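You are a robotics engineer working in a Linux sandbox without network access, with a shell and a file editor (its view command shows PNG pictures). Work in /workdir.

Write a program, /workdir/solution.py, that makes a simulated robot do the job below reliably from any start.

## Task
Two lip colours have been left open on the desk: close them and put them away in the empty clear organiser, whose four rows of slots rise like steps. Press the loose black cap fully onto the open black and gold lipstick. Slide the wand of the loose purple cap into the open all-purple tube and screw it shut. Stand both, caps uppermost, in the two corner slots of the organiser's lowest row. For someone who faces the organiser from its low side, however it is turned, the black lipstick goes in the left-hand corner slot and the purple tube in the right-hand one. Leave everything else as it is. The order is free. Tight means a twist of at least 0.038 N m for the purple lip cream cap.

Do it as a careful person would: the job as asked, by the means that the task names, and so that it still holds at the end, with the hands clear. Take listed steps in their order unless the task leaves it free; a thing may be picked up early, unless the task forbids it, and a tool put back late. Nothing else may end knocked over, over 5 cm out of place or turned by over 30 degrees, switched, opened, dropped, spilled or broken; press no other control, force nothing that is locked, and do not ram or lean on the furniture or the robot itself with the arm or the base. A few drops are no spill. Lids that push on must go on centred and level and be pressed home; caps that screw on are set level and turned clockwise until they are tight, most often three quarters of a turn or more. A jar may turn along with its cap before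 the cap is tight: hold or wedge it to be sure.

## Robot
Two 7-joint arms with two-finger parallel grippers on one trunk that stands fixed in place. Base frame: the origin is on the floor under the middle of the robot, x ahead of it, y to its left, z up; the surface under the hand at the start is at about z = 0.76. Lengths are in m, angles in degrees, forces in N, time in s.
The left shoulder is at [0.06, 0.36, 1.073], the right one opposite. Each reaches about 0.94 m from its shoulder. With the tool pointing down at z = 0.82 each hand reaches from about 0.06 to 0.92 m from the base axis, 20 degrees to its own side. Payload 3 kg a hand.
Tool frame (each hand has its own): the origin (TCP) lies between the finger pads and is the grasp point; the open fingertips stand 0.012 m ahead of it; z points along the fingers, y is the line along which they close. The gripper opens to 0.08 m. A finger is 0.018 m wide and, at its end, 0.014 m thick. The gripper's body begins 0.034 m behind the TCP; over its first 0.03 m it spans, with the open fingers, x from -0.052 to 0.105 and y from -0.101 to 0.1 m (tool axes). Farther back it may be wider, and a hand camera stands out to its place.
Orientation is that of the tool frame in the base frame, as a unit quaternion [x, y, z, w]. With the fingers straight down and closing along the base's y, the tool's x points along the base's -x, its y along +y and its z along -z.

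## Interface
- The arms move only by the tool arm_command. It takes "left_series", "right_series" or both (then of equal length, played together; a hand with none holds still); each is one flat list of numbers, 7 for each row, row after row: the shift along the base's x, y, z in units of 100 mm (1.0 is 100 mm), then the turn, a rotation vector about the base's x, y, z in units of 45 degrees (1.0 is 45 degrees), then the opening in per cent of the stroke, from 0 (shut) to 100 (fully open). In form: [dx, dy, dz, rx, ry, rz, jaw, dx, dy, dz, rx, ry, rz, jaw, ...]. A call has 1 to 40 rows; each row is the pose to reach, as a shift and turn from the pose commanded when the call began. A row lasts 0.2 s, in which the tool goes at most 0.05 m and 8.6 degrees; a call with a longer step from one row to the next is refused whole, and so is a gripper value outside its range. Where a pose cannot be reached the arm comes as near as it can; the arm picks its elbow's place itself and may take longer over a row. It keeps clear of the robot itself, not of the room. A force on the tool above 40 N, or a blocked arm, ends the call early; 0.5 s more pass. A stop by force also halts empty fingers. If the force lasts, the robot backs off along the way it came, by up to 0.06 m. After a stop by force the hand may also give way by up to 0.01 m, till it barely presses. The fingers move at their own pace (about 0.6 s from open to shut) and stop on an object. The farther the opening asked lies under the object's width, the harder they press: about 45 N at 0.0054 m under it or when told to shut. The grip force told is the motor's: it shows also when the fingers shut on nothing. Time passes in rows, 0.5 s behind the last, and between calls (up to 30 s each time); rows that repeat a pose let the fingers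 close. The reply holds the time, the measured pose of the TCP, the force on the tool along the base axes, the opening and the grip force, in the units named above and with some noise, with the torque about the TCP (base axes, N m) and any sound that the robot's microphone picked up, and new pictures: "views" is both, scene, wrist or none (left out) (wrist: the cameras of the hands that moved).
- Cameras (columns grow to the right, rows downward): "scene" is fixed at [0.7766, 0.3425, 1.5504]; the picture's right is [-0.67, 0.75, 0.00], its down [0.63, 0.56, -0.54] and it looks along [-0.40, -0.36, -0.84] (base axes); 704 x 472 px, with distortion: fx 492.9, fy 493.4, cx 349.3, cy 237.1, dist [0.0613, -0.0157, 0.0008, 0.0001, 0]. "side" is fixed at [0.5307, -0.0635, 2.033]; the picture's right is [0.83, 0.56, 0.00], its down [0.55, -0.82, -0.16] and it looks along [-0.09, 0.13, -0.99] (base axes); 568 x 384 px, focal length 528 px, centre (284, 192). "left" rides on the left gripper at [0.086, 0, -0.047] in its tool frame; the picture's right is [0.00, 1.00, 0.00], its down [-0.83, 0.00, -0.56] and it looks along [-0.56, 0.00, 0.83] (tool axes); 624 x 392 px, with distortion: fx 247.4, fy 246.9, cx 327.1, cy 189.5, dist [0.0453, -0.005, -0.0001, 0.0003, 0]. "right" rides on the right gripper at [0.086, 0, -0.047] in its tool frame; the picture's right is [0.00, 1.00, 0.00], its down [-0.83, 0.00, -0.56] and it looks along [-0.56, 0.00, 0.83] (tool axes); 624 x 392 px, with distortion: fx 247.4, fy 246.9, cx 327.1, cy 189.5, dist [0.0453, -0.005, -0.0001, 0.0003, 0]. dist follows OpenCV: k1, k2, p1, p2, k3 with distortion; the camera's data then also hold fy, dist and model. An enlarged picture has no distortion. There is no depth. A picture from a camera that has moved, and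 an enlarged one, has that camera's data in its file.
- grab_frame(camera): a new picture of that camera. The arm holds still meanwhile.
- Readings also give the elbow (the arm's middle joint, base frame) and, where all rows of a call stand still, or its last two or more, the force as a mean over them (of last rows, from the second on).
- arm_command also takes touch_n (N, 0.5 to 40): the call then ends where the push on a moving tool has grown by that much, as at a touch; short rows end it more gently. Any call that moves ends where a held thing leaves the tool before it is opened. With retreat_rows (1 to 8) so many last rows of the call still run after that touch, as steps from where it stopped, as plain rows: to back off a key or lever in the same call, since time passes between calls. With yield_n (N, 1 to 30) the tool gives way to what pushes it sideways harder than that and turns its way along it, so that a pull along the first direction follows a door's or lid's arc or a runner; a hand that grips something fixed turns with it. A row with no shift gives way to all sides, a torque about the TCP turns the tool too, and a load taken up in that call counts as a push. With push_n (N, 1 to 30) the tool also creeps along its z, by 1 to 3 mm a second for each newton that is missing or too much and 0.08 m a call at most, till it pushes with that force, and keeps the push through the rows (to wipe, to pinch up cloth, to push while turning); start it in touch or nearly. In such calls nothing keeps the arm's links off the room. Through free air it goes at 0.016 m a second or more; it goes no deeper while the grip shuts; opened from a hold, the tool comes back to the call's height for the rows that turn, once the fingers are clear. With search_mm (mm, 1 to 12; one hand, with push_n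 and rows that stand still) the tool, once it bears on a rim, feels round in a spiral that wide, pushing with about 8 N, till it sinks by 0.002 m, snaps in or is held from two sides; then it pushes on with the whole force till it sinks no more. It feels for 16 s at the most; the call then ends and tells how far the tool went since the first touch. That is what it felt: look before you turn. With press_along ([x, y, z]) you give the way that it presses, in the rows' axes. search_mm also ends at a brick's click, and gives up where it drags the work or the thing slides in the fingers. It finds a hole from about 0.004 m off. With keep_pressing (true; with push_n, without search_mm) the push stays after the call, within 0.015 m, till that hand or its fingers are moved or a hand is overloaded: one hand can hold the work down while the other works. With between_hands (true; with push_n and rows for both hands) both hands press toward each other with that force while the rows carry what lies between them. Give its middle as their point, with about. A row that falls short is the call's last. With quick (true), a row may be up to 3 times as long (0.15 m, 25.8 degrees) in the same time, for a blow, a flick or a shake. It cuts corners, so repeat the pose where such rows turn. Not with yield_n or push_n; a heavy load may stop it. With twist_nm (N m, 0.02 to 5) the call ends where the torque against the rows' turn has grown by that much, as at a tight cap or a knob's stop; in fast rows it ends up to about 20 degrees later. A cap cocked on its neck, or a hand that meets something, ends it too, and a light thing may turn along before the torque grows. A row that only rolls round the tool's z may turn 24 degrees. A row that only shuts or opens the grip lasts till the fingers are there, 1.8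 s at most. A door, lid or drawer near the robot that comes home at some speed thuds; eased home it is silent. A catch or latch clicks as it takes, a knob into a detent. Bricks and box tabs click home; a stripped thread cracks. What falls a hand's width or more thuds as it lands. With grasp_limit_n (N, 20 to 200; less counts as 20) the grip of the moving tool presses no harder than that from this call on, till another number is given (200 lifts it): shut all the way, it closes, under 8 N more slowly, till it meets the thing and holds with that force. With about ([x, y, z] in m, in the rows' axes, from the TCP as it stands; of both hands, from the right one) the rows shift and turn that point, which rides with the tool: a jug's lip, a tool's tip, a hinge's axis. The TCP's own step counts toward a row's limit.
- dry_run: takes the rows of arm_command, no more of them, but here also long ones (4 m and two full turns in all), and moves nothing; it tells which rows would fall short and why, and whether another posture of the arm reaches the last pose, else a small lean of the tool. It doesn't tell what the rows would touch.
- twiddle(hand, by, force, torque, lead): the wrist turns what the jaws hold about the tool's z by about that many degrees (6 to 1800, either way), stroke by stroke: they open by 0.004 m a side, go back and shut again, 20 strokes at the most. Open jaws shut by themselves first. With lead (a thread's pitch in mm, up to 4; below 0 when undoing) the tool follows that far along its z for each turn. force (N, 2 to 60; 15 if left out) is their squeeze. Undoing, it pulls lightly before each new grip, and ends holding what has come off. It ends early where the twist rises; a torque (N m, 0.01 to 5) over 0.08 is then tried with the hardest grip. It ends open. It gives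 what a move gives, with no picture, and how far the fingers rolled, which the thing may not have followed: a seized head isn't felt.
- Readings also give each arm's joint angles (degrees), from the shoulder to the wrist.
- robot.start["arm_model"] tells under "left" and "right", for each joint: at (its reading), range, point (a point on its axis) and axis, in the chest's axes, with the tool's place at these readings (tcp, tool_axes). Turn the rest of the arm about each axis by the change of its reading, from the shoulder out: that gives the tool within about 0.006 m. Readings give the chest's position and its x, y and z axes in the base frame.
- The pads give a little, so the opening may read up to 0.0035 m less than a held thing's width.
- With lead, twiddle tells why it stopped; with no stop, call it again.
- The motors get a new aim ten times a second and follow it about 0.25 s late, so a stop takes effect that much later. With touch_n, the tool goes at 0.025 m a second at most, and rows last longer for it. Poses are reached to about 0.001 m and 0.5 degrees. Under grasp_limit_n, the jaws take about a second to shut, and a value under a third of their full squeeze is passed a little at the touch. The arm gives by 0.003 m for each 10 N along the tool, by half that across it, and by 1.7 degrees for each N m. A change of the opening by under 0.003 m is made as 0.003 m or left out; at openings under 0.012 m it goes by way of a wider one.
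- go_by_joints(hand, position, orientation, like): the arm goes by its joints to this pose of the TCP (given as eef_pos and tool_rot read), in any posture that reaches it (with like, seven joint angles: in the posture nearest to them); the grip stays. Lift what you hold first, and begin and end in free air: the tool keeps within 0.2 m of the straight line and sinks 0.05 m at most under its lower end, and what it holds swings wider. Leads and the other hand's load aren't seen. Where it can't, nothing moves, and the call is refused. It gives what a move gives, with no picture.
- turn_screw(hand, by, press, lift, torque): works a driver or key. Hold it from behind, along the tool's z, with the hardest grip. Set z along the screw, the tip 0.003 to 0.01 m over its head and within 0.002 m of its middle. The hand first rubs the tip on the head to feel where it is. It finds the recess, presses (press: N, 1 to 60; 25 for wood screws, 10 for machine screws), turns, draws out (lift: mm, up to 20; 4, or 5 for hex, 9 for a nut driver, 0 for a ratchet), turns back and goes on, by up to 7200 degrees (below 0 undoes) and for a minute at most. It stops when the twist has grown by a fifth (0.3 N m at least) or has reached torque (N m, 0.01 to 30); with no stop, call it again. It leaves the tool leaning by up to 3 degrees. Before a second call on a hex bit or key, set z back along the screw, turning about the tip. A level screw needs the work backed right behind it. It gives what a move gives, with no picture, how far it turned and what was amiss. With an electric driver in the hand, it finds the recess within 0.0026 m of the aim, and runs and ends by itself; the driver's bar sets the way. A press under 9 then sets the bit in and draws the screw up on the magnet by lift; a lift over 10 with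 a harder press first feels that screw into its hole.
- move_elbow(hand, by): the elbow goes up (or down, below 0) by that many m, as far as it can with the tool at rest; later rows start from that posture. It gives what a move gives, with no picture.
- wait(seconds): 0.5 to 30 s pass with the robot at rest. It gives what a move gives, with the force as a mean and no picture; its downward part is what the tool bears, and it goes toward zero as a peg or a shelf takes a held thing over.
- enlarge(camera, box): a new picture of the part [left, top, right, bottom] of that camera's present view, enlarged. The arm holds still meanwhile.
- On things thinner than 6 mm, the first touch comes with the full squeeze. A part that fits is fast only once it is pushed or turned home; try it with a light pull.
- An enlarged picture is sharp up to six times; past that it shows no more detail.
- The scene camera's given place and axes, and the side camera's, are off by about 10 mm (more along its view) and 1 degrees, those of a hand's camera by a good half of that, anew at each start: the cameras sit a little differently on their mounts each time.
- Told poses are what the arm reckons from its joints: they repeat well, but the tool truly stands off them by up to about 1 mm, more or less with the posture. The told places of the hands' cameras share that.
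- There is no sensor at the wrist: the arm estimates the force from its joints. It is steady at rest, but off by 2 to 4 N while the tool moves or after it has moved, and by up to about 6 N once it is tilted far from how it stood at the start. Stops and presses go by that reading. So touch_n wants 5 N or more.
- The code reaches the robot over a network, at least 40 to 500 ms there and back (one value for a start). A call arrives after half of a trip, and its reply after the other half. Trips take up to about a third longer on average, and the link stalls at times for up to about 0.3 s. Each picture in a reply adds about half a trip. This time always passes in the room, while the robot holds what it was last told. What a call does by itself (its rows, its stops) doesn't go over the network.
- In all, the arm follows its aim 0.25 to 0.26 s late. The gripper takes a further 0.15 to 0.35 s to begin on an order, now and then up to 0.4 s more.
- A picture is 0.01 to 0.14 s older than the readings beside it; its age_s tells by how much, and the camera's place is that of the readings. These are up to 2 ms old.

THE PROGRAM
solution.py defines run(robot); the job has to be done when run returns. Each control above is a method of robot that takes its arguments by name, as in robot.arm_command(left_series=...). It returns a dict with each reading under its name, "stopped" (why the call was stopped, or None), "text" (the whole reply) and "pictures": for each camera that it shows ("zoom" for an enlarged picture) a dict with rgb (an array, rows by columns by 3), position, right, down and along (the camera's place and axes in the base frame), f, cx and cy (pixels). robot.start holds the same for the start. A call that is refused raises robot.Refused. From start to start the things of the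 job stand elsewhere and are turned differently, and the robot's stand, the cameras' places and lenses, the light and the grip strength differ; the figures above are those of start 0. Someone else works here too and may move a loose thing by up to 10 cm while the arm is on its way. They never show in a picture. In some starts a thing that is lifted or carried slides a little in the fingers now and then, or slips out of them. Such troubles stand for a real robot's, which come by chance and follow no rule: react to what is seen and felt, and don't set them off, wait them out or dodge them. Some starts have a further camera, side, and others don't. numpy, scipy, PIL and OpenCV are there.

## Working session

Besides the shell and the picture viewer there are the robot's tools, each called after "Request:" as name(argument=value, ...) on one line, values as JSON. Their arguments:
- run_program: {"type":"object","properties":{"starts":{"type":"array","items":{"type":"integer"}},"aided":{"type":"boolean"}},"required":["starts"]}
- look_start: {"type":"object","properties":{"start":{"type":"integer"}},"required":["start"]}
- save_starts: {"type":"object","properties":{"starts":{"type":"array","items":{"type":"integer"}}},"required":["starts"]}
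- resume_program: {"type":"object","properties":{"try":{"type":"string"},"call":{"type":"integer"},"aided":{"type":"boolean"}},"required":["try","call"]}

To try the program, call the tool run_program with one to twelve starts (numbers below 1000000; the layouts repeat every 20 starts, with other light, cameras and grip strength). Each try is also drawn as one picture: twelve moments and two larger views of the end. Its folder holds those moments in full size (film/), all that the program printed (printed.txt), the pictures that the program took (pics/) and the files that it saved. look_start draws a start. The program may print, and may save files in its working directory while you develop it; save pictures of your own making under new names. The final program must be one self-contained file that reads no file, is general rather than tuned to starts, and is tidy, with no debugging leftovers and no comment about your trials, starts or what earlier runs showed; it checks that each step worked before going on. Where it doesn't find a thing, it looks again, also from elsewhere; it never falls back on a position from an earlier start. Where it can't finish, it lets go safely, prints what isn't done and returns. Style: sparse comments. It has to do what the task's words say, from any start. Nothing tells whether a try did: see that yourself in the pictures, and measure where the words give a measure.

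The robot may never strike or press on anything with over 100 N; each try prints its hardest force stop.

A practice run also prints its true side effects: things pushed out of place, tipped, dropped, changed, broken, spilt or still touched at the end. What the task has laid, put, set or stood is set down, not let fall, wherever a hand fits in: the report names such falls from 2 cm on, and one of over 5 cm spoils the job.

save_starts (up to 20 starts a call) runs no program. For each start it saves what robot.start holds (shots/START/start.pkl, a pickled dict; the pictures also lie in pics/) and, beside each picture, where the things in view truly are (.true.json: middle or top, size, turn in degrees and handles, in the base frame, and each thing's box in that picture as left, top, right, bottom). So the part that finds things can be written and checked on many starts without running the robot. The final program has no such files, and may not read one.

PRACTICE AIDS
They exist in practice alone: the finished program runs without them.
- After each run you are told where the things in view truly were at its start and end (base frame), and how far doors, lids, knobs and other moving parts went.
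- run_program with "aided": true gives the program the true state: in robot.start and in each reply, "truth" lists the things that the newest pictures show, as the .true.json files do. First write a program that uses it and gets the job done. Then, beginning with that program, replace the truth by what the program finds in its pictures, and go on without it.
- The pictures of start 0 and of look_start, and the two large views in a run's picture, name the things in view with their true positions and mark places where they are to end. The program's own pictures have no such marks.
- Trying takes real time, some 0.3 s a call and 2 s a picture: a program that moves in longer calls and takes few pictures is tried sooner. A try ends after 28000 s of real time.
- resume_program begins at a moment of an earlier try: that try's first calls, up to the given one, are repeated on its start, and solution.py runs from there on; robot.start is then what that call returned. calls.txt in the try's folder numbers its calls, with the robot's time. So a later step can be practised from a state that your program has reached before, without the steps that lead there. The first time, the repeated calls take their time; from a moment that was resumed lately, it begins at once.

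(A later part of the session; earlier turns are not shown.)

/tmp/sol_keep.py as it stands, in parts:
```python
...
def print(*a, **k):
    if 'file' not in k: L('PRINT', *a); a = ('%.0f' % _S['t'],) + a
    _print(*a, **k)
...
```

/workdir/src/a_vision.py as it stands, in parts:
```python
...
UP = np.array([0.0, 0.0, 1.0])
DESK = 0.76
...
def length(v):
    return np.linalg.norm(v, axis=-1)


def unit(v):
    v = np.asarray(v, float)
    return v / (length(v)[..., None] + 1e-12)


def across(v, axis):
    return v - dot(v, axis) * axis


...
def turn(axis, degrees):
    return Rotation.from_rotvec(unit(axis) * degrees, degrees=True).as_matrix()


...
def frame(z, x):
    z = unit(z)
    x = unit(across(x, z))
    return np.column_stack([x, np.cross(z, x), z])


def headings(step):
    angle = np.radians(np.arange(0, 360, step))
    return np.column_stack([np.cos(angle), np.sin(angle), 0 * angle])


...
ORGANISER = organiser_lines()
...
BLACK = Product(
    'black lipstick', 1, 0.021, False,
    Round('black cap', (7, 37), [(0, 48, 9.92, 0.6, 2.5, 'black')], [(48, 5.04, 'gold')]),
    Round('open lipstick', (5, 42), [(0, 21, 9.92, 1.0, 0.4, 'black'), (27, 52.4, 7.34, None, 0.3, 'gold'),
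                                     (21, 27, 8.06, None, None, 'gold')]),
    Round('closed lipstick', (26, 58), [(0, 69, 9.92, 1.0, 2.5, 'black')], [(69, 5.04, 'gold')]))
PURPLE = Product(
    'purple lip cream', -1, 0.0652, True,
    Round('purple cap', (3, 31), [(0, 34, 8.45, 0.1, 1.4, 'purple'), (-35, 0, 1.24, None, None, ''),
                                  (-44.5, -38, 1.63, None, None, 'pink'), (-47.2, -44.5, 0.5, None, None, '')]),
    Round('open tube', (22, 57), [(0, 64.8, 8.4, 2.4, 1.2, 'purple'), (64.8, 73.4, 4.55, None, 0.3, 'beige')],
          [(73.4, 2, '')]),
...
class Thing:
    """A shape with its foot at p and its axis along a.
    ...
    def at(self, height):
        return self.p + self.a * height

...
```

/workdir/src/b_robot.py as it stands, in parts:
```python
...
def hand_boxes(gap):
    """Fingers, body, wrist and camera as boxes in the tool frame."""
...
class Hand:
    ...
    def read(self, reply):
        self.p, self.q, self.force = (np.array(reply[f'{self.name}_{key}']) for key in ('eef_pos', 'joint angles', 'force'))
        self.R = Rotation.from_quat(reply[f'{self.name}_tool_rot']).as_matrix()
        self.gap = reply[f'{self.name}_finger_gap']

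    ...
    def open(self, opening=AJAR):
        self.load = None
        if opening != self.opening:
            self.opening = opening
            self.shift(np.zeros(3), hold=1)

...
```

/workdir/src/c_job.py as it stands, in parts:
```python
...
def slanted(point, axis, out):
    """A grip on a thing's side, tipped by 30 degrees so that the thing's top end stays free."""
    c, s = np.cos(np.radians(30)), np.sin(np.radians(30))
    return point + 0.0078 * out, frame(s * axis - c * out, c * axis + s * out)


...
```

Request:
run_program(starts=[9,10,12,14], aided=true)

```text
start 9: the program ran to its end; ended at 552 s after 453 calls; force stops 0; side effects: none; picture: runs/025_start9/film.png
truly, at the start (base frame, m): black lipstick middle [0.579, 0.31, 0.773], turned 2.0 degrees; front row first slot top [0.653, 0.093, 0.763], turned -90.0 degrees; purple lip cream middle [0.487, -0.07, 0.768], turned -90.0 degrees; front row sixth slot top [0.653, -0.032, 0.763], turned -90.0 degrees; black lipstick sleeve middle [0.579, 0.31, 0.8], turned to -0.0 degrees (shut 0.0, open 360.0); black lipstick bullet middle [0.579, 0.31, 0.799], slid to -0.0 (shut 0.0, open 0.011); black lipstick cap middle [0.5, 0.23, 0.784], turned -90.0 degrees; sponge middle [0.62, 0.42, 0.773]; clear lipstick organiser middle [0.69, 0.03, 0.791], turned -90.0 degrees; crusted cream lip oil cap middle [0.759, -0.215, 0.768], turned 81.0 degrees; crusted white lip tint cap middle [0.761, -0.234, 0.766], turned 82.0 degrees; long red black-cap lip gloss cap middle [0.765, -0.258, 0.768], turned 83.0 degrees; short pink black-cap lip gloss cap middle [0.748, -0.272, 0.768], turned 83.0 degrees; highlighter middle [0.694, 0.302, 0.767], turned 92.0 degrees; crusted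 cream lip oil middle [0.783, -0.219, 0.768], turned 81.0 degrees; pink-cap lip gloss cap middle [0.734, -0.29, 0.767], turned 86.0 degrees
truly, at the end (base frame, m): black lipstick middle [0.653, 0.118, 0.773], turned 150.0 degrees; front row first slot top [0.653, 0.092, 0.763], turned -90.0 degrees; purple lip cream middle [0.652, -0.007, 0.8], turned 45.0 degrees; front row sixth slot top [0.653, -0.033, 0.763], turned -90.0 degrees; sponge middle [0.62, 0.42, 0.773]; highlighter middle [0.694, 0.302, 0.767], turned 92.0 degrees; highlighter middle [0.7, 0.276, 0.767], turned 87.0 degrees; flower-cap lip gloss cap middle [0.7, -0.377, 0.767], turned 16.0 degrees; pale pink lemon-print lip gloss cap middle [0.691, -0.436, 0.769], turned 76.0 degrees; highlighter middle [0.706, 0.25, 0.767], turned 82.0 degrees; pink-cap lip gloss cap middle [0.734, -0.29, 0.767], turned 86.0 degrees; flower-cap lip gloss middle [0.706, -0.398, 0.767], turned 16.0 degrees; coral and pink lip tint middle [0.72, -0.385, 0.768], turned -161.0 degrees; frosted-cap lip tint cap middle [0.753, -0.308, 0.769], turned 86.0 degrees; black lipstick cap middle [0.653, 0.118, 0.805], turned -121.0 degrees; black lipstick sleeve middle [0.653, 0.118, 0.8], turned to 0.0 degrees (shut 0.0, open 360.0)
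truly, parts that move: black lipstick sleeve turns from 0 (shut) to 360 (open) degrees: -0 at the start, -0 to -0 on the way, 0 at the end; black lipstick bullet slides from 0 (shut) to 11 (open) mm: -0 at the start, -0 to -0 on the way, -0 at the end; white earphone case lid turns from 0 (shut) to 115 (open) degrees: -0 at the start, -0 to -0 on the way, -0 at the end
39 INJECT knock open lipstick
39 black lipstick: injected
62 black lipstick: the open lipstick is not where it was
145 black lipstick: the open lipstick had to be moved to a free place first
219 INJECT move organiser [ 0.02 -0.03  0.  ]
234 black lipstick: the organiser is not where it was
460 INJECT move organiser [0.   0.03 0.  ]
552 Both are closed and stand in their slots.

start 10: the program ran to its end; ended at 782 s after 650 calls; force stops 0; side effects: none; picture: runs/025_start10/film.png
truly, at the start (base frame, m): black lipstick middle [0.559, 0.142, 0.773], turned 27.0 degrees; front row first slot top [0.603, 0.092, 0.763], turned -90.0 degrees; purple lip cream middle [0.437, -0.07, 0.768], turned -90.0 degrees; front row sixth slot top [0.602, -0.033, 0.763], turned -90.0 degrees; highlighter middle [0.645, 0.302, 0.767], turned 92.0 degrees; highlighter middle [0.65, 0.276, 0.767], turned 87.0 degrees; black lipstick cap middle [0.45, 0.23, 0.784], turned -90.0 degrees; highlighter middle [0.656, 0.25, 0.767], turned 82.0 degrees; sponge middle [0.57, 0.42, 0.773]; black lipstick sleeve middle [0.559, 0.142, 0.8], turned to -0.0 degrees (shut 0.0, open 360.0); black lipstick bullet middle [0.559, 0.142, 0.799], slid to -0.0 (shut 0.0, open 0.011); green highlighter cap middle [0.69, 0.303, 0.767], turned 92.0 degrees; pink highlighter cap middle [0.696, 0.273, 0.767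], turned 87.0 degrees; yellow highlighter cap middle [0.701, 0.243, 0.767], turned 82.0 degrees; pink-cap lip gloss cap middle [0.684, -0.29, 0.767], turned 86.0 degrees; crusted cream lip oil cap middle [0.709, -0.215, 0.768], turned 81.0 degrees
truly, at the end (base frame, m): black lipstick middle [0.55, 0.108, 0.771], turned -18.0 degrees; front row first slot top [0.603, 0.092, 0.763], turned -90.0 degrees; purple lip cream middle [0.603, -0.032, 0.8], turned 50.0 degrees; front row sixth slot top [0.603, -0.033, 0.763], turned -90.0 degrees; sponge middle [0.57, 0.42, 0.773]; pale pink lemon-print lip gloss cap middle [0.641, -0.436, 0.769], turned 76.0 degrees; highlighter middle [0.645, 0.302, 0.767], turned 92.0 degrees; flower-cap lip gloss cap middle [0.65, -0.377, 0.767], turned 15.0 degrees; highlighter middle [0.65, 0.276, 0.767], turned 87.0 degrees; flower-cap lip gloss middle [0.656, -0.399, 0.767], turned 15.0 degrees; highlighter middle [0.656, 0.25, 0.767], turned 82.0 degrees; pale pink lemon-print lip gloss middle [0.661, -0.441, 0.769], turned 76.0 degrees; coral and pink lip tint middle [0.67, -0.385, 0.768], turned -161.0 degrees; coral and pink lip tint cap middle [0.676, -0.402, 0.768], turned -161.0 degrees; silver-cap lip gloss cap middle [0.677, -0.493, 0.768], turned 24.0 degrees; pink-cap lip gloss cap middle [0.684, -0.29, 0.767], turned 86.0 degrees
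truly, parts that move: black lipstick sleeve turns from 0 (shut) to 360 (open) degrees: -0 at the start, -0 to -0 on the way, 0 at the end; black lipstick bullet slides from 0 (shut) to 11 (open) mm: -0 at the start, -0 to -0 on the way, 0 at the end; white earphone case lid turns from 0 (shut) to 115 (open) degrees: -0 at the start, -0 to -0 on the way, -0 at the end
42 INJECT knock open lipstick
42 black lipstick: injected
65 black lipstick: the open lipstick is not where it was
110 black lipstick: neither hand gets at the open lipstick
162 black lipstick: neither hand gets at the open lipstick
214 black lipstick: neither hand gets at the open lipstick
265 black lipstick: neither hand gets at the open lipstick
443 INJECT move organiser [0.02 0.   0.  ]
453 purple lip cream: the organiser is not where it was
570 black lipstick: neither hand gets at the open lipstick
623 black lipstick: neither hand gets at the open lipstick
678 black lipstick: neither hand gets at the open lipstick
733 black lipstick: neither hand gets at the open lipstick
782 Not done: black lipstick

start 12: the program ran to its end; ended at 557 s after 429 calls; force stops 0; side effects: none; picture: runs/025_start12/film.png
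truly, at the start (base frame, m): black lipstick middle [0.416, 0.193, 0.773], turned 34.0 degrees; front row first slot top [0.653, 0.142, 0.763], turned -90.0 degrees; purple lip cream middle [0.487, -0.02, 0.768], turned -90.0 degrees; front row sixth slot top [0.653, 0.017, 0.763], turned -90.0 degrees; black lipstick cap middle [0.5, 0.28, 0.784], turned -90.0 degrees; highlighter middle [0.695, 0.352, 0.767], turned 92.0 degrees; highlighter middle [0.7, 0.326, 0.767], turned 87.0 degrees; highlighter middle [0.706, 0.3, 0.767], turned 82.0 degrees; crusted cream lip oil cap middle [0.759, -0.165, 0.768], turned 81.0 degrees; sponge middle [0.62, 0.47, 0.773]; crusted white lip tint cap middle [0.761, -0.184, 0.766], turned 82.0 degrees; purple lip cream cap middle [0.457, -0.12, 0.768], turned -90.0 degrees; pink-cap lip gloss cap middle [0.734, -0.24, 0.767], turned 86.0 degrees; clear lipstick organiser middle [0.69, 0.08, 0.791], turned -90.0 degrees; long red black-cap lip gloss cap middle [0.765, -0.208, 0.768], turned 83.0 degrees; short pink black-cap lip gloss cap middle [0.748, -0.223, 0.768], turned 83.0 degrees
truly, at the end (base frame, m): black lipstick middle [0.653, 0.143, 0.776], turned -100.0 degrees; front row first slot top [0.653, 0.142, 0.763], turned -90.0 degrees; purple lip cream middle [0.653, 0.016, 0.8], turned 20.0 degrees; front row sixth slot top [0.653, 0.017, 0.763], turned -90.0 degrees; sponge middle [0.62, 0.47, 0.773]; highlighter middle [0.695, 0.352, 0.767], turned 92.0 degrees; pale pink lemon-print lip gloss cap middle [0.691, -0.386, 0.769], turned 76.0 degrees; highlighter middle [0.7, 0.326, 0.767], turned 87.0 degrees; flower-cap lip gloss cap middle [0.7, -0.327, 0.767], turned 15.0 degrees; highlighter middle [0.706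, 0.3, 0.767], turned 82.0 degrees; flower-cap lip gloss middle [0.706, -0.349, 0.767], turned 15.0 degrees; black lipstick cap middle [0.653, 0.143, 0.808], turned -90.0 degrees; coral and pink lip tint middle [0.72, -0.335, 0.768], turned -161.0 degrees; black lipstick sleeve middle [0.653, 0.143, 0.803], turned to -0.0 degrees (shut 0.0, open 360.0); pale pink lemon-print lip gloss middle [0.711, -0.391, 0.769], turned 76.0 degrees; pink-cap lip gloss cap middle [0.734, -0.24, 0.767], turned 86.0 degrees
truly, parts that move: black lipstick sleeve turns from 0 (shut) to 360 (open) degrees: -0 at the start, -0 to -0 on the way, -0 at the end; black lipstick bullet slides from 0 (shut) to 11 (open) mm: -0 at the start, -0 to -0 on the way, -0 at the end; white earphone case lid turns from 0 (shut) to 115 (open) degrees: -0 at the start, -0 to -0 on the way, -0 at the end
40 INJECT knock open lipstick
40 black lipstick: injected
65 black lipstick: the open lipstick is not where it was
138 black lipstick: the open lipstick had to be moved to a free place first
213 INJECT move organiser [ 0.02 -0.    0.  ]
221 black lipstick: the organiser is not where it was
323 purple lip cream: the open tube is not where it was
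487 INJECT move organiser [-0.01 -0.01  0.  ]
496 purple lip cream: the organiser is not where it was
557 Both are closed and stand in their slots.

start 14: the program ran to its end; ended at 780 s after 621 calls; force stops 0; side effects: none; picture: runs/025_start14/film.png
truly, at the start (base frame, m): black lipstick middle [0.566, 0.081, 0.773], turned -161.0 degrees; front row first slot top [0.703, 0.092, 0.763], turned -90.0 degrees; purple lip cream middle [0.537, -0.07, 0.768], turned -90.0 degrees; front row sixth slot top [0.702, -0.033, 0.763], turned -90.0 degrees; purple lip cream cap middle [0.507, -0.17, 0.768], turned -90.0 degrees; black lipstick cap middle [0.55, 0.23, 0.784], turned -90.0 degrees; pink-cap lip gloss cap middle [0.784, -0.29, 0.767], turned 86.0 degrees; short pink black-cap lip gloss cap middle [0.797, -0.273, 0.768], turned 83.0 degrees; flower-cap lip gloss cap middle [0.75, -0.377, 0.767], turned 15.0 degrees; frosted-cap lip tint cap middle [0.803, -0.308, 0.769], turned 86.0 degrees; crusted white lip tint cap middle [0.811, -0.234, 0.766], turned 82.0 degrees; long red black-cap lip gloss cap middle [0.815, -0.258, 0.768], turned 83.0 degrees; crusted cream lip oil cap middle [0.809, -0.215, 0.768], turned 81.0 degrees; black lipstick sleeve middle [0.566, 0.081, 0.8], turned to -0.0 degrees (shut 0.0, open 360.0); black lipstick bullet middle [0.566, 0.081, 0.799], slid to -0.0 (shut 0.0, open 0.011); coral and pink lip tint middle [0.77, -0.385, 0.768], turned -161.0 degrees
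truly, at the end (base frame, m): black lipstick middle [0.702, 0.092, 0.776], turned -172.0 degrees; front row first slot top [0.703, 0.092, 0.763], turned -90.0 degrees; purple lip cream middle [0.701, -0.033, 0.8], turned 59.0 degrees; front row sixth slot top [0.703, -0.033, 0.763], turned -90.0 degrees; sponge middle [0.67, 0.42, 0.773]; pale pink lemon-print lip gloss cap middle [0.741, -0.436, 0.769], turned 76.0 degrees; highlighter middle [0.745, 0.302, 0.767], turned 92.0 degrees; highlighter middle [0.75, 0.276, 0.767], turned 87.0 degrees; flower-cap lip gloss cap middle [0.75, -0.377, 0.767], turned 15.0 degrees; highlighter middle [0.756, 0.25, 0.767], turned 82.0 degrees; flower-cap lip gloss middle [0.756, -0.399, 0.767], turned 15.0 degrees; pale pink lemon-print lip gloss middle [0.761, -0.441, 0.769], turned 76.0 degrees; silver-cap lip gloss cap middle [0.777, -0.493, 0.768], turned 24.0 degrees; lilac-cap lip gloss cap middle [0.761, -0.549, 0.769], turned 22.0 degrees; coral and pink lip tint middle [0.77, -0.385, 0.768], turned -161.0 degrees; red-striped lip tint cap middle [0.769, -0.52, 0.769], turned 24.0 degrees
truly, parts that move: black lipstick sleeve turns from 0 (shut) to 360 (open) degrees: -0 at the start, -0 to 5.6 on the way, 5.5 at the end; black lipstick bullet slides from 0 (shut) to 11 (open) mm: -0 at the start, -0 to 0.2 on the way, 0.2 at the end; white earphone case lid turns from 0 (shut) to 115 (open) degrees: -0 at the start, -0 to -0 on the way, -0 at the end
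46 INJECT knock open lipstick
53 INJECT knock black cap
53 black lipstick: injected
101 black lipstick: the black cap had to be moved to a free place first
155 black lipstick: the open lipstick is not where it was
237 black lipstick: the black cap did not go home
290 black lipstick: the black cap did not go home
327 INJECT move organiser [ 0.   -0.01  0.  ]
327 black lipstick: the left hand finds no room or reach
330 black lipstick: the left hand finds no room or reach
334 black lipstick: the left hand finds no room or reach
336 black lipstick: the left hand finds no room or reach
464 purple lip cream: the open tube had to be moved to a free place first
584 INJECT move organiser [ 0.04 -0.02  0.  ]
584 purple lip cream: the left hand finds no room or reach
588 purple lip cream: the left hand finds no room or reach
591 purple lip cream: the left hand finds no room or reach
593 purple lip cream: the left hand finds no room or reach
779 Both are closed and stand in their slots.
```

```bash
cd /workdir; grep "best organiser\|PRINT" runs/025_start9/dev.log | cut -c1-190 | tail -14; echo; grep "best open lip\|truth black lipstick (" runs/025_start10/dev.log | cut -c1-150 | sed -n '3,9p'; echo; awk '/>> join black/{n++} n>=1' runs/025_start14/dev.log | grep -v "best purple cap\|best open tube\|scan" | sed -e 's/ j7 [-0-9.]*//' | cut -c1-200 | head -120
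```

```text
  39.2 c36 PRINT INJECT knock open lipstick
  39.2 c36 PRINT black lipstick: injected
  62.4 c56 PRINT black lipstick: the open lipstick is not where it was
 144.6 c131 PRINT black lipstick: the open lipstick had to be moved to a free place first
 219.0 c202 PRINT INJECT move organiser [ 0.02 -0.03  0.  ]
 233.7 c212   best organiser p[714.3   1.5 760.4] a[0.992, -0.129, -0.0] q1.00/0.32 others 0.25 0.27 0.27 0.23 0.26 0.23 0.26 0.32 0.28
 233.7 c212 PRINT black lipstick: the organiser is not where it was
 250.5 c224   best organiser p[690.4  29.9 760.2] a[1.0, -0.003, -0.0] q1.00/1.00 others 1.00 0.14 0.37 0.15
 259.2 c230   best organiser p[690.3  29.3 760.3] a[1.0, 0.001, 0.0] q1.00/0.97 others 0.97 0.97 0.93 0.84 0.48 0.67 0.97 0.96 0.92
 459.5 c366 PRINT INJECT move organiser [0.   0.03 0.  ]
 468.9 c372   best organiser p[690.4  54.3 760.2] a[1.0, 0.003, -0.0] q1.00/0.81 others 0.81 0.57 0.46 0.75 0.56 0.34 0.81 0.40 0.32
 503.4 c406   best organiser p[690.6  55.2 760. ] a[1.0, -0.002, -0.0] q1.00/0.82 others 0.82 0.68 0.82 0.69 0.54 0.69 0.82 0.68 0.82
 522.1 c422   best organiser p[690.6  54.3 760.1] a[1.0, 0.002, 0.0] q1.00/0.91 others 0.91 0.91 0.87 0.90 0.89 0.51 0.91 0.91 0.87
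 551.5 c453 PRINT Both are closed and stand in their slots.

   8.1 c12   best open lipstick p[557.4 141.8 760.1] a[0.004, 0.001, 1.0] q0.65/0.74 others 0.48 0.01 0.00 0.02 0.03 0.03
   8.1 c13   best open lipstick p[650.7 258.2 770. ] a[-0.999, -0.033, -0.007] q0.36/0.30 others 0.01 0.00 0.00 0.11 0.00 0.00
  49.0 c44   truth black lipstick ([0.55, 0.108, 0.771], -18.0, 95)
  65.4 c58   best open lipstick p[558.9 141.5 760.1] a[0.004, 0.001, 1.0] q0.00/0.08 others 0.00 0.00 0.00
  74.7 c65   best open lipstick p[551.6 119.5 769.9] a[-0.166, -0.986, -0.007] q0.86/0.88 others 0.13 0.76 0.22 0.05
  74.7 c65   best open lipstick p[551.5 118.8 771.1] a[-0.165, -0.985, -0.039] q0.85/0.92 others 0.78 0.79 0.60 0.32 0.23
 116.0 c103   best open lipstick p[551.4 121.1 769.8] a[-0.187, -0.982, -0.005] q0.72/0.81 others 0.01 0.00 0.58 0.13 0.05

 145.3 c107 >> join black lipstick
 149.4 c108    . 17 r [ 479.  -330.3  949.9] g 0.036 Fl [-0.2, 2.0, 0.0] Fr [0.7, -0.2, 1.1] move<travel<park<make_way<join
 150.5 c109    . 2 r [ 481.  -330.4  949.6] g 0.036 Fl [-0.4, 1.3, 0.0] Fr [0.0, -0.7, 0.2] move<travel<park<make_way<join
 153.6 c110    . 12 l [567.3  80.8 889.1] g 0.0195 Fl [-1.0, 0.9, -1.1] Fr [-0.9, -0.3, -0.3] move<travel<join
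 154.7 c111    . 2 l [566.2  80.1 873.7] g 0.0195 Fl [1.6, 0.5, -0.7] Fr [-0.9, -0.5, -0.5] move<travel<join
 154.7 c112   truth black lipstick cap ([0.566, 0.08, 0.86], 135.0, 0)
 154.7 c112 look 20 l refresh
 154.7 c112   best open lipstick p[566.9  80.4 760. ] a[0.001, 0.006, 1.0] q0.00/0.01 others 0.00
 154.7 c112 PRINT black lipstick: the open lipstick is not where it was
 154.7 c112 >> recover
 156.7 c113    . 5 l [567.   80.6 933.7] g 0.0195 Fl [0.1, 0.5, 0.3] Fr [-0.4, -0.5, -0.7] back_off<recover
 156.7 c113 >> locate_organiser
 156.7 c113 >> locate black lipstick
 159.6 c114    . 7 l [480.2 328.4 950.1] g 0.0195 Fl [0.0, -1.0, -1.1] Fr [-0.8, -0.1, 0.2] move<travel<park<make_way<lookouts
 161.4 c115    . 2 l [479.9 331.1 949.5] g 0.0195 Fl [-0.4, -1.1, -1.2] Fr [-0.6, -0.1, 0.1] move<travel<park<make_way<lookouts
 162.9 c116    . 2 r [ 480.8 -330.   949.8] g 0.08 Fl [-0.4, -1.0, -1.3] Fr [-0.7, -0.1, 0.1] open<lookouts<locate
 164.8 c117    . 5 r [ 520.5 -200.3 1020.3] g 0.08 Fl [-0.2, 0.3, -2.6] Fr [1.1, -0.3, 0.7] move<travel<lookouts<locate
 165.8 c118    . 2 r [ 519.8 -199.7 1019.7] g 0.08 Fl [0.8, 0.2, -2.2] Fr [-0.8, -1.0, 1.0] move<travel<lookouts<locate
 165.8 c119   truth black lipstick cap ([0.479, 0.331, 0.937], 135.0, 0)
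 165.8 c119 look 21 r lookouts
 165.8 c120   best open lipstick p[576.4  52.9 769.9] a[0.285, -0.959, -0.0] q0.42/0.79 others 0.01 0.33 0.13 0.02
 165.8 c121   best open lipstick p[576.4  52.9 769.9] a[0.282, -0.959, 0.001] q0.41/0.73 others 0.01 0.30 0.13 0.04
 168.5 c122    . 1 l [479.2 340.3 950.7] g 0.0195 Fl [-0.8, -0.9, -1.1] Fr [-1.2, -0.7, 1.6] move<travel<park<make_way<lookouts
 169.5 c123    . 2 l [480.2 339.6 949.7] g 0.0195 Fl [-0.4, 1.2, -2.7] Fr [-0.5, -1.4, 0.9] move<travel<park<make_way<lookouts
 171.4 c124    . 6 r [ 620.   -20.2 1020.2] g 0.08 Fl [-0.1, 0.0, -1.7] Fr [-0.1, -0.4, 0.5] move<travel<lookouts<locate
 172.5 c125    . 2 r [ 619.7  -20.5 1020.2] g 0.08 Fl [-0.2, -0.3, -1.7] Fr [0.2, 0.6, 0.4] move<travel<lookouts<locate
 172.5 c126   truth black lipstick cap ([0.48, 0.34, 0.936], 135.0, 0)
 172.5 c126 look 24 r lookouts
 172.5 c127   best open lipstick p[575.6  52.8 769.8] a[0.291, -0.957, -0.002] q0.99/0.84 others 0.05 0.83 0.15 0.09
 172.5 c127 >> present open lipstick
 172.5 c127 >> grasp right open lipstick 
 175.7 c128    . 5 l [479.6 504.4 950.4] g 0.0195 Fl [-0.8, 1.3, -1.5] Fr [-1.7, -0.2, 0.0] move<travel<park<make_way<grasp
 176.8 c129    . 2 l [480.8 502.5 949.8] g 0.0195 Fl [-0.3, 1.1, -1.1] Fr [-1.8, -0.7, -0.2] move<travel<park<make_way<grasp
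 178.8 c130    . 2 r [ 619.9  -19.9 1020.5] g 0.0365 Fl [0.0, 1.4, -1.1] Fr [-1.7, -0.8, -0.3] open<grasp<_fgrasp<present
 182.3 c131    . 14 r [566.2  83.8 859.6] g 0.0365 Fl [0.4, 0.9, -1.4] Fr [-1.0, 0.2, -0.6] move<travel<grasp<_fgrasp
 183.4 c132    . 2 r [566.1  84.2 842.7] g 0.0365 Fl [0.0, 0.1, -1.6] Fr [-0.8, -0.2, -1.9] move<travel<grasp<_fgrasp
 183.4 c133   truth black lipstick cap ([0.48, 0.503, 0.936], 135.0, 0)
 183.4 c133 look 26 r refresh
 183.4 c133   best open lipstick p[574.9  52.7 769.2] a[0.316, -0.949, -0.009] q1.00/0.86 others 0.86 0.86
 185.2 c134    . 4 r [572.4  60.9 801.6] g 0.0365 Fl [-0.6, 0.0, -1.9] Fr [-0.7, -0.1, -0.3] move<grasp<_fgrasp<present
 185.2 c135 look 27 r refresh
 185.2 c135   best open lipstick p[574.9  52.8 769.2] a[0.317, -0.948, -0.01] q0.96/0.89 others 0.86 0.84
 186.7 c136    . 2 r [572.4  59.1 798.4] g 0.0365 Fl [-0.9, 0.7, -1.0] Fr [0.2, -0.3, 0.0] move<settle<grasp<_fgrasp
 188.8 c137    . 7 r [576.   48.3 776.8] g 0.0365 Fl [-1.3, 0.7, -1.0] Fr [-0.8, -0.8, -0.6] move<creep<grasp<_fgrasp
 190.3 c138    . 2 r [576.2  48.4 777. ] g 0.019 Fl [-1.2, 0.6, -1.2] Fr [-0.5, -0.9, -0.3] grip<grasp<_fgrasp<present
 190.3 c138   keep right open lipstick p[-7.9 -0.   4.5] a[0.866, -0.0, 0.5] q1.00/0.00
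 191.7 c139    . 4 r [576.3  47.7 916.6] g 0.019 Fl [-1.9, 1.1, -0.8] Fr [0.2, -1.0, -1.5] move<travel<present
 192.8 c140    . 2 r [576.6  48.1 956.7] g 0.019 Fl [-1.7, 1.2, -1.4] Fr [0.1, 0.2, -1.3] move<travel<present
 194.8 c141    . go_by_joints r [472.7  21.9 922.8] g 0.019 Fl [-0.6, 0.5, -1.4] Fr [-0.9, 0.8, -0.3] swing<travel<present
 196.8 c142    . go_by_joints r [469.9  29.1 952.1] g 0.019 Fl [-0.8, 0.3, -1.5] Fr [-0.3, -0.9, 0.8] swing<travel<present
 198.9 c143    . go_by_joints r [493.4  -6.4 984.3] g 0.019 Fl [-0.6, 0.2, -1.5] Fr [0.4, 0.2, 0.3] swing<travel<present
 200.2 c144    . 3 r [492.3  -4.6 944. ] g 0.019 Fl [-0.1, 0.0, -1.2] Fr [0.0, 0.6, 0.8] move<travel<present
 200.2 c145   truth black lipstick ([0.493, 0.005, 0.946], 5.0, 53)
 200.2 c145 look 28 r check_load
 200.2 c145   best open lipstick p[488.8  -5.1 938.7] a[0.344, 0.738, 0.581] q0.93/0.98 others 0.91 0.92
 200.2 c145   keep right open lipstick p[-6.4 -0.   0.8] a[0.811, 0.0, 0.584] q1.00/0.00
 200.2 c145 >> join black lipstick
 203.5 c146    . 11 l [ 527.5   78.2 1004.3] g 0.0195 Fl [0.1, 1.1, -0.2] Fr [0.9, -0.6, 0.5] move<travel<join
 204.6 c147    . 2 l [ 528.6   78.7 1004.4] g 0.0195 Fl [0.7, 0.6, 1.8] Fr [0.9, -0.9, 0.5] move<travel<join
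 204.6 c148   truth black lipstick cap ([0.524, 0.069, 0.997], 154.0, 54)
 204.6 c148 look 29 l check_load
 204.6 c148   best black cap p[515.6  51.1 983. ] a[0.336, 0.74, 0.583] q0.90/1.00 others 0.90 0.90 0.44
 204.6 c148   keep left black cap p[ 0.5 -0.  37.2] a[0.002, 0.0, -1.0] q1.00/0.00
 204.6 c148 >> enter   
 204.6 c148 >> line_up   
 206.0 c149    . 2 l [ 528.2   79.4 1004.5] g 0.0195 Fl [0.0, -0.6, 0.1] Fr [0.5, -1.1, 0.3] move<settle<line_up<enter
 206.0 c150   truth black lipstick cap ([0.523, 0.07, 0.997], 153.0, 55)
 206.0 c150 look 30 l measure
 206.0 c151 look 31 r measure
 206.0 c151   best black cap p[514.8  51.9 983.4] a[0.347, 0.739, 0.577] q0.79/1.00 open lipstick p[488.4  -5.2 937.9] a[0.356, 0.718, 0.598] q0.79/0.91 others 1.50 1.50 1.50 1.50 1.50 1.50 1.50 1.50 
 208.2 c152    . 2 l [ 529.1   76.7 1005.6] g 0.0195 Fl [0.1, 0.6, 0.1] Fr [0.7, -1.2, 0.3] move<settle<line_up<enter
 208.2 c153   truth black lipstick cap ([0.524, 0.067, 0.998], 153.0, 53)
 208.2 c153 look 32 l measure
 208.2 c154 look 33 r measure
 208.2 c154   best black cap p[515.5  49.7 983.7] a[0.35, 0.723, 0.596] q0.78/1.00 open lipstick p[488.6  -5.1 937.7] a[0.356, 0.718, 0.598] q0.81/0.95 others 1.56 1.56 1.56 1.56 1.56 1.56 1.56 1.56 0
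 210.8 c155    . 4 l [522.9  61.9 993.5] g 0.0195 Fl [-1.0, 1.2, -0.3] Fr [0.1, -0.5, 0.5] move<settle<enter<join
 211.7 c156    . 1 l [522.2  61.1 992.3] g 0.0195 Fl [-0.7, 1.0, -0.1] Fr [0.1, -0.5, 0.4] feed<enter<join
 212.6 c157    . 1 l [521.7  59.4 992.2] g 0.0195 Fl [-0.5, 0.7, -0.2] Fr [0.1, -0.5, 0.4] feed<enter<join
 213.4 c158    . 1 l [521.8  59.8 991.3] g 0.0195 Fl [-1.0, 0.2, 0.1] Fr [0.1, -0.5, 0.5] feed<enter<join
 214.3 c159    . 1 l [520.9  59.3 991.2] g 0.0195 Fl [-0.7, 0.8, 0.1] Fr [0.1, -0.5, 0.5] feed<enter<join
 215.2 c160    . 1 l [520.5  57.9 990.4] g 0.0195 Fl [-0.7, 0.7, 1.1] Fr [0.5, -0.3, 0.3] feed<enter<join
 216.1 c161    . 1 l [520.6  57.8 989.3] g 0.0195 Fl [-0.8, 0.2, 1.0] Fr [0.4, -0.2, 0.4] feed<enter<join
 216.9 c162    . 1 l [520.4  56.5 989.2] g 0.0195 Fl [-0.6, 0.1, 1.0] Fr [0.5, -0.3, 0.3] feed<enter<join
 217.8 c163    . 1 l [519.4  56.  988. ] g 0.0195 Fl [-0.6, 0.1, 0.9] Fr [0.4, -0.3, 0.3] feed<enter<join
 217.8 c163 << feed False
 219.5 c164    . 5 l [513.5  43.9 978.5] g 0.0195 Fl [0.4, 1.8, 0.9] Fr [0.4, -0.1, 0.4] move<creep<join
 219.5 c164 >> press black lipstick 
 220.4 c165    . 1 l [513.3  42.9 977.9] g 0.0195 Fl [-0.3, 1.3, 0.5] Fr [0.5, -0.3, 0.3] feed<press<join
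 221.3 c166    . 1 l [512.2  42.5 977. ] g 0.0195 Fl [-0.1, 0.6, 0.4] Fr [0.4, -0.2, 0.3] feed<press<join
 222.2 c167    . 1 l [512.   41.2 975.9] g 0.0195 Fl [-0.2, 1.2, -0.1] Fr [0.4, -0.2, 0.3] feed<press<join
 223.1 c168    . 1 l [512.   39.8 976.2] g 0.0195 Fl [0.0, 2.7, 0.9] Fr [0.6, -0.8, 0.1] feed<press<join
 223.9 c169    . 1 l [511.2  39.2 974.4] g 0.0195 Fl [-0.4, 1.0, 1.3] Fr [0.6, -0.7, -0.1] feed<press<join
 224.8 c170    . 1 l [511.4  38.7 974.5] g 0.0195 Fl [-0.4, 1.1, 0.6] Fr [1.3, -0.9, 0.0] feed<press<join
 225.7 c171    . 1 l [510.7  38.2 973.6] g 0.0195 Fl [-0.2, 1.7, 0.5] Fr [0.8, -0.5, 0.0] feed<press<join
 226.6 c172    . 1 l [510.6  37.  972.8] g 0.0195 Fl [0.3, 2.9, 0.9] Fr [0.6, -1.4, -1.0] feed<press<join
 227.4 c173    . 1 l [510.3  37.1 972.4] g 0.0195 Fl [1.8, 2.8, 1.6] Fr [-0.2, -2.1, -2.2] feed<press<join
 228.3 c174    . 1 l [510.   36.7 972. ] g 0.0195 Fl [2.5, 4.3, 1.9] Fr [-0.9, -3.1, -1.8] feed<press<join
 229.2 c175    . 1 l [509.9  36.4 971.9] g 0.0195 Fl [2.4, 4.8, 2.4] Fr [-0.9, -3.5, -2.0] feed<press<join
 230.1 c176    . 1 l [509.4  35.8 971.4] g 0.0195 Fl [3.1, 5.8, 2.4] Fr [-1.7, -4.6, -2.3] feed<press<join
 230.9 c177    . 1 l [509.3  35.3 970.9] g 0.0195 Fl [2.7, 6.1, 4.4] Fr [-1.5, -5.0, -4.1] feed<press<join
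 231.8 c178    . 1 l [509.2  34.4 970.6] g 0.0195 Fl [3.8, 7.7, 5.0] Fr [-1.8, -6.0, -4.0] feed<press<join
 232.7 c179    . 1 l [508.7  34.3 970.4] g 0.0195 Fl [4.3, 7.7, 5.2] Fr [-2.5, -5.9, -3.9] feed<press<join
 233.6 c180    . 1 l [508.7  33.7 969.7] g 0.0195 Fl [3.2, 8.8, 4.8] Fr [-1.6, -7.0, -5.0] feed<press<join
 234.4 c181    . 1 l [508.1  32.8 969.1] g 0.0195 Fl [2.4, 9.4, 5.5] Fr [-2.5, -7.7, -5.2] feed<press<join heard: snap
 235.3 c182    . 1 l [507.8  32.8 968.9] g 0.0195 Fl [3.0, 9.8, 5.1] Fr [-3.0, -8.6, -5.0] feed<press<join
 236.2 c183    . 1 l [507.7  32.3 968.6] g 0.0195 Fl [4.1, 10.6, 5.8] Fr [-4.5, -9.6, -5.2] feed<press<join
 237.3 c184    . 2 l [507.9  34.  969.6] g 0.0195 Fl [2.7, 5.8, 3.1] Fr [-3.3, -4.8, -1.9] feed<press<join
 237.3 c184 << feed False
 237.3 c184 PRINT black lipstick: the black cap did not go home
 237.3 c184 >> recover
 238.9 c185    . 5 l [ 526.9   73.9 1004.9] g 0.0195 Fl [-1.2, 0.3, 0.2] Fr [1.0, -0.6, 1.1] back_off<recover heard: pop
 238.9 c185 >> locate_organiser
 238.9 c185 >> locate black lipstick
 238.9 c185 >> present open lipstick
 238.9 c186   truth black lipstick ([0.492, 0.004, 0.944], 6.0, 52)
 238.9 c186   truth black lipstick cap ([0.522, 0.065, 0.997], 153.0, 52)
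 238.9 c186 look 34 r check_load
 238.9 c186   best open lipstick p[487.9  -6.6 936.9] a[0.354, 0.725, 0.591] q0.87/0.94 others 0.81 0.81
 238.9 c186   keep right open lipstick p[-8.5 -0.   0.3] a[0.823, 0.0, 0.568] q1.00/0.00
 238.9 c186 >> join black lipstick
```

```bash
cd /workdir; awk '$1>=289 && $1<=372' runs/025_start14/dev.log | grep -v "best purple cap\|best open tube\|scan\|feed<" | sed -e 's/ j7 [-0-9.]*//;s/Fl \[.*\] Fr \[[^]]*\]//' | cut -c1-220 | head -90
```

```text
 289.9 c242 << feed False
 289.9 c242 PRINT black lipstick: the black cap did not go home
 289.9 c242 >> recover
 291.6 c243    . 5 l [519.9  62.6 995.3] g 0.0195  back_off<recover heard: pop
 291.6 c243 >> locate_organiser
 291.6 c243 >> locate black lipstick
 291.6 c243 >> present open lipstick
 291.6 c244   truth black lipstick ([0.491, 0.003, 0.943], 9.0, 52)
 291.6 c244   truth black lipstick cap ([0.518, 0.059, 0.993], 155.0, 52)
 291.6 c244 look 38 r check_load
 291.6 c244   best open lipstick p[487.2  -7.6 935.5] a[0.349, 0.726, 0.593] q0.89/0.93 others 0.83 0.81
 291.6 c244   keep right open lipstick p[-10.3  -0.   -0.2] a[0.822, -0.0, 0.57] q1.00/0.00
 291.6 c244 >> join black lipstick
 292.9 c245    . 1 l [ 527.1   75.3 1002.7] g 0.0195  move<travel<join
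 294.0 c246    . 2 l [ 527.6   74.5 1002.8] g 0.0195  move<travel<join
 294.0 c247   truth black lipstick cap ([0.526, 0.071, 1.0], 156.0, 53)
 294.0 c247 look 39 l check_load
 294.0 c247   best black cap p[518.6  53.6 985.3] a[0.327, 0.728, 0.602] q1.00/1.00 others 0.03 1.00 0.17
 294.0 c247   keep left black cap p[-1.1 -0.  28.7] a[0.021, -0.0, -1.0] q1.00/0.00
 294.0 c247 >> enter   
 294.0 c247 >> line_up   
 295.5 c248    . 2 l [523.4  68.8 997.8] g 0.0195  move<settle<line_up<enter
 295.5 c249   truth black lipstick cap ([0.522, 0.065, 0.995], 154.0, 54)
 295.5 c249 look 40 l measure
 295.5 c250 look 41 r measure
 295.5 c250   best black cap p[513.5  47.9 980.6] a[0.36, 0.725, 0.587] q0.81/1.00 open lipstick p[486.2  -6.6 934.6] a[0.357, 0.711, 0.606] q0.79/0.91 others 1.53 1.53 1.51 1.52 1.52 1.52 1.52 1.53 1.51 1.52
 298.1 c251    . 4 l [515.8  54.1 986.1] g 0.0195  move<settle<enter<join
 306.2 c260 << feed False
 307.9 c261    . 5 l [506.7  36.3 970.3] g 0.0195  move<creep<join
 307.9 c261 >> press black lipstick 
 323.9 c279 << feed True
 323.9 c279   keep left closed lipstick p[-1.4 -0.  49.7] a[0.017, 0.0, -1.0] q1.00/0.00
 325.4 c280    . 2 r [492.2  -5.2 944. ] g 0.0363  open<join
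 327.1 c281    . 5 r [499.4 -54.  951.7] g 0.0363  back_off<join
 327.1 c281 PRINT INJECT move organiser [ 0.   -0.01  0.  ]
 327.1 c281 >> put_away black lipstick
 327.1 c281 PRINT black lipstick: the left hand finds no room or reach
 327.1 c281 >> recover
 328.8 c282    . 5 l [521.   68.3 997.5] g 0.0195  back_off<recover
 330.5 c283    . 5 r [ 508.4 -113.4  961. ] g 0.0363  back_off<recover
 330.5 c283 >> locate_organiser
 330.5 c283 >> put_away black lipstick
 330.5 c283 PRINT black lipstick: the left hand finds no room or reach
 330.5 c283 >> recover
 332.2 c284    . 5 l [ 542.2  112.3 1034. ] g 0.0195  back_off<recover
 333.9 c285    . 5 r [ 517.1 -171.7  970.8] g 0.0363  back_off<recover
 333.9 c285 >> locate_organiser
 333.9 c285 >> put_away black lipstick
 333.9 c285 PRINT black lipstick: the left hand finds no room or reach
 333.9 c285 >> recover
 335.6 c286    . 5 l [ 564.1  154.4 1069.5] g 0.0195  back_off<recover
 335.6 c286 >> locate_organiser
 335.6 c286 >> put_away black lipstick
 335.6 c286 PRINT black lipstick: the left hand finds no room or reach
 335.6 c286 >> recover
 335.6 c286 >> lay_down left
 339.9 c287    . 17 r [ 479.3 -339.5  950.3] g 0.0363  move<travel<park<make_way<lookouts
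 341.0 c288    . 2 r [ 480.8 -340.   949.4] g 0.0363  move<travel<park<make_way<lookouts
 342.9 c289    . 6 l [ 550.7   20.7 1019.8] g 0.0195  move<travel<lookouts<lay_down
 344.0 c290    . 2 l [ 549.6   20.2 1020.6] g 0.0195  move<travel<lookouts<lay_down
 344.0 c291   truth black lipstick ([0.535, 0.02, 0.987], 8.0, 24)
 344.0 c291   truth black lipstick cap ([0.548, 0.02, 1.016], 137.0, 24)
 344.0 c291 look 42 l lookouts
 345.9 c292    . 4 l [469.6  39.5 899.4] g 0.0195  move<travel<lay_down
 347.2 c293    . 3 l [468.8  39.8 861.6] g 0.0195  move<travel<lay_down
 348.7 c294    . 4 l [469.4  40.2 832. ] g 0.0195  move<lay_down
 369.8 c318 << feed True
 371.7 c319    . 2 l [469.9  39.8 809.9] g 0.0365  open<lay_down
```

```bash
cd /workdir; cat > dev/t_room.py <<'E'
exec(open('/workdir/dev/t_fit.py').read().split("if __name__")[0])
rng=np.random.default_rng(0)
org=Thing(ORGANISER,[0.69,0.03,DESK],[1,0,0])
def clear(p,R,balls,gap):
    local, boxes = (balls[:, :3] - p) @ R, hand_boxes(gap)[:, :, None]
    return (length(np.maximum(boxes[:, 0] - local, local - boxes[:, 1]).clip(0)) - balls[:, 3]).min()
def grips(thing,rolls,gap):
    middle=thing.shape.middle; out=[]
    for roll in rolls:
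        o=turn(thing.a,roll)@unit(across(UP,thing.a))
        for share in (0,.5,-.5,1,-1):
            pt=thing.at(middle+share*(middle-0.006))
            for sign in (1,-1):
                for p,R in ((pt+0.0055*o,frame(-o,sign*thing.a)),slanted(pt,sign*thing.a,o)):
                    low=p[2]+(hand_boxes(gap)*R[2]).min(1).sum(1).min()
                    lift=max(DESK+0.0012-low,0)
                    out.append((p+lift*o,R))
    return out
for shape in (BLACK.cap,PURPLE.body,PURPLE.cap):
  T=[]
  while len(T)<150:
    a=headings(1)[rng.integers(360)]; c=np.array([0.64-rng.uniform(0,0.1),rng.uniform(-0.04,0.1),DESK+shape.radius]); t=Thing(shape,c-a*shape.middle,a)
    b=t.balls(); g=0.639-(b[:,0]+b[:,3]).max()
    if 0<g<0.05: T.append(t)
  for name,gap,rad,need,rolls in (('now',0.036,0.004,0.003,[0]),('thin',0.036,0.0015,0.0015,[0]),('narrow',2*shape.radius+0.008,0.0015,0.0015,[0]),('roll',2*shape.radius+0.008,0.0015,0.0015,[0,-12,12])):
    balls=org.balls(); balls[:,3]=rad
    print(shape.name,name,np.mean([any(clear(p,R,balls,gap)>need for p,R in grips(t,rolls,gap)) for t in T]).round(2))
E
python3 dev/t_room.py
```

```text
black cap now 0.75
black cap thin 0.81
black cap narrow 0.81
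black cap roll 0.93
open tube now 0.78
open tube thin 0.81
open tube narrow 0.83
open tube roll 0.96
purple cap now 0.73
purple cap thin 0.77
purple cap narrow 0.77
purple cap roll 0.92
```

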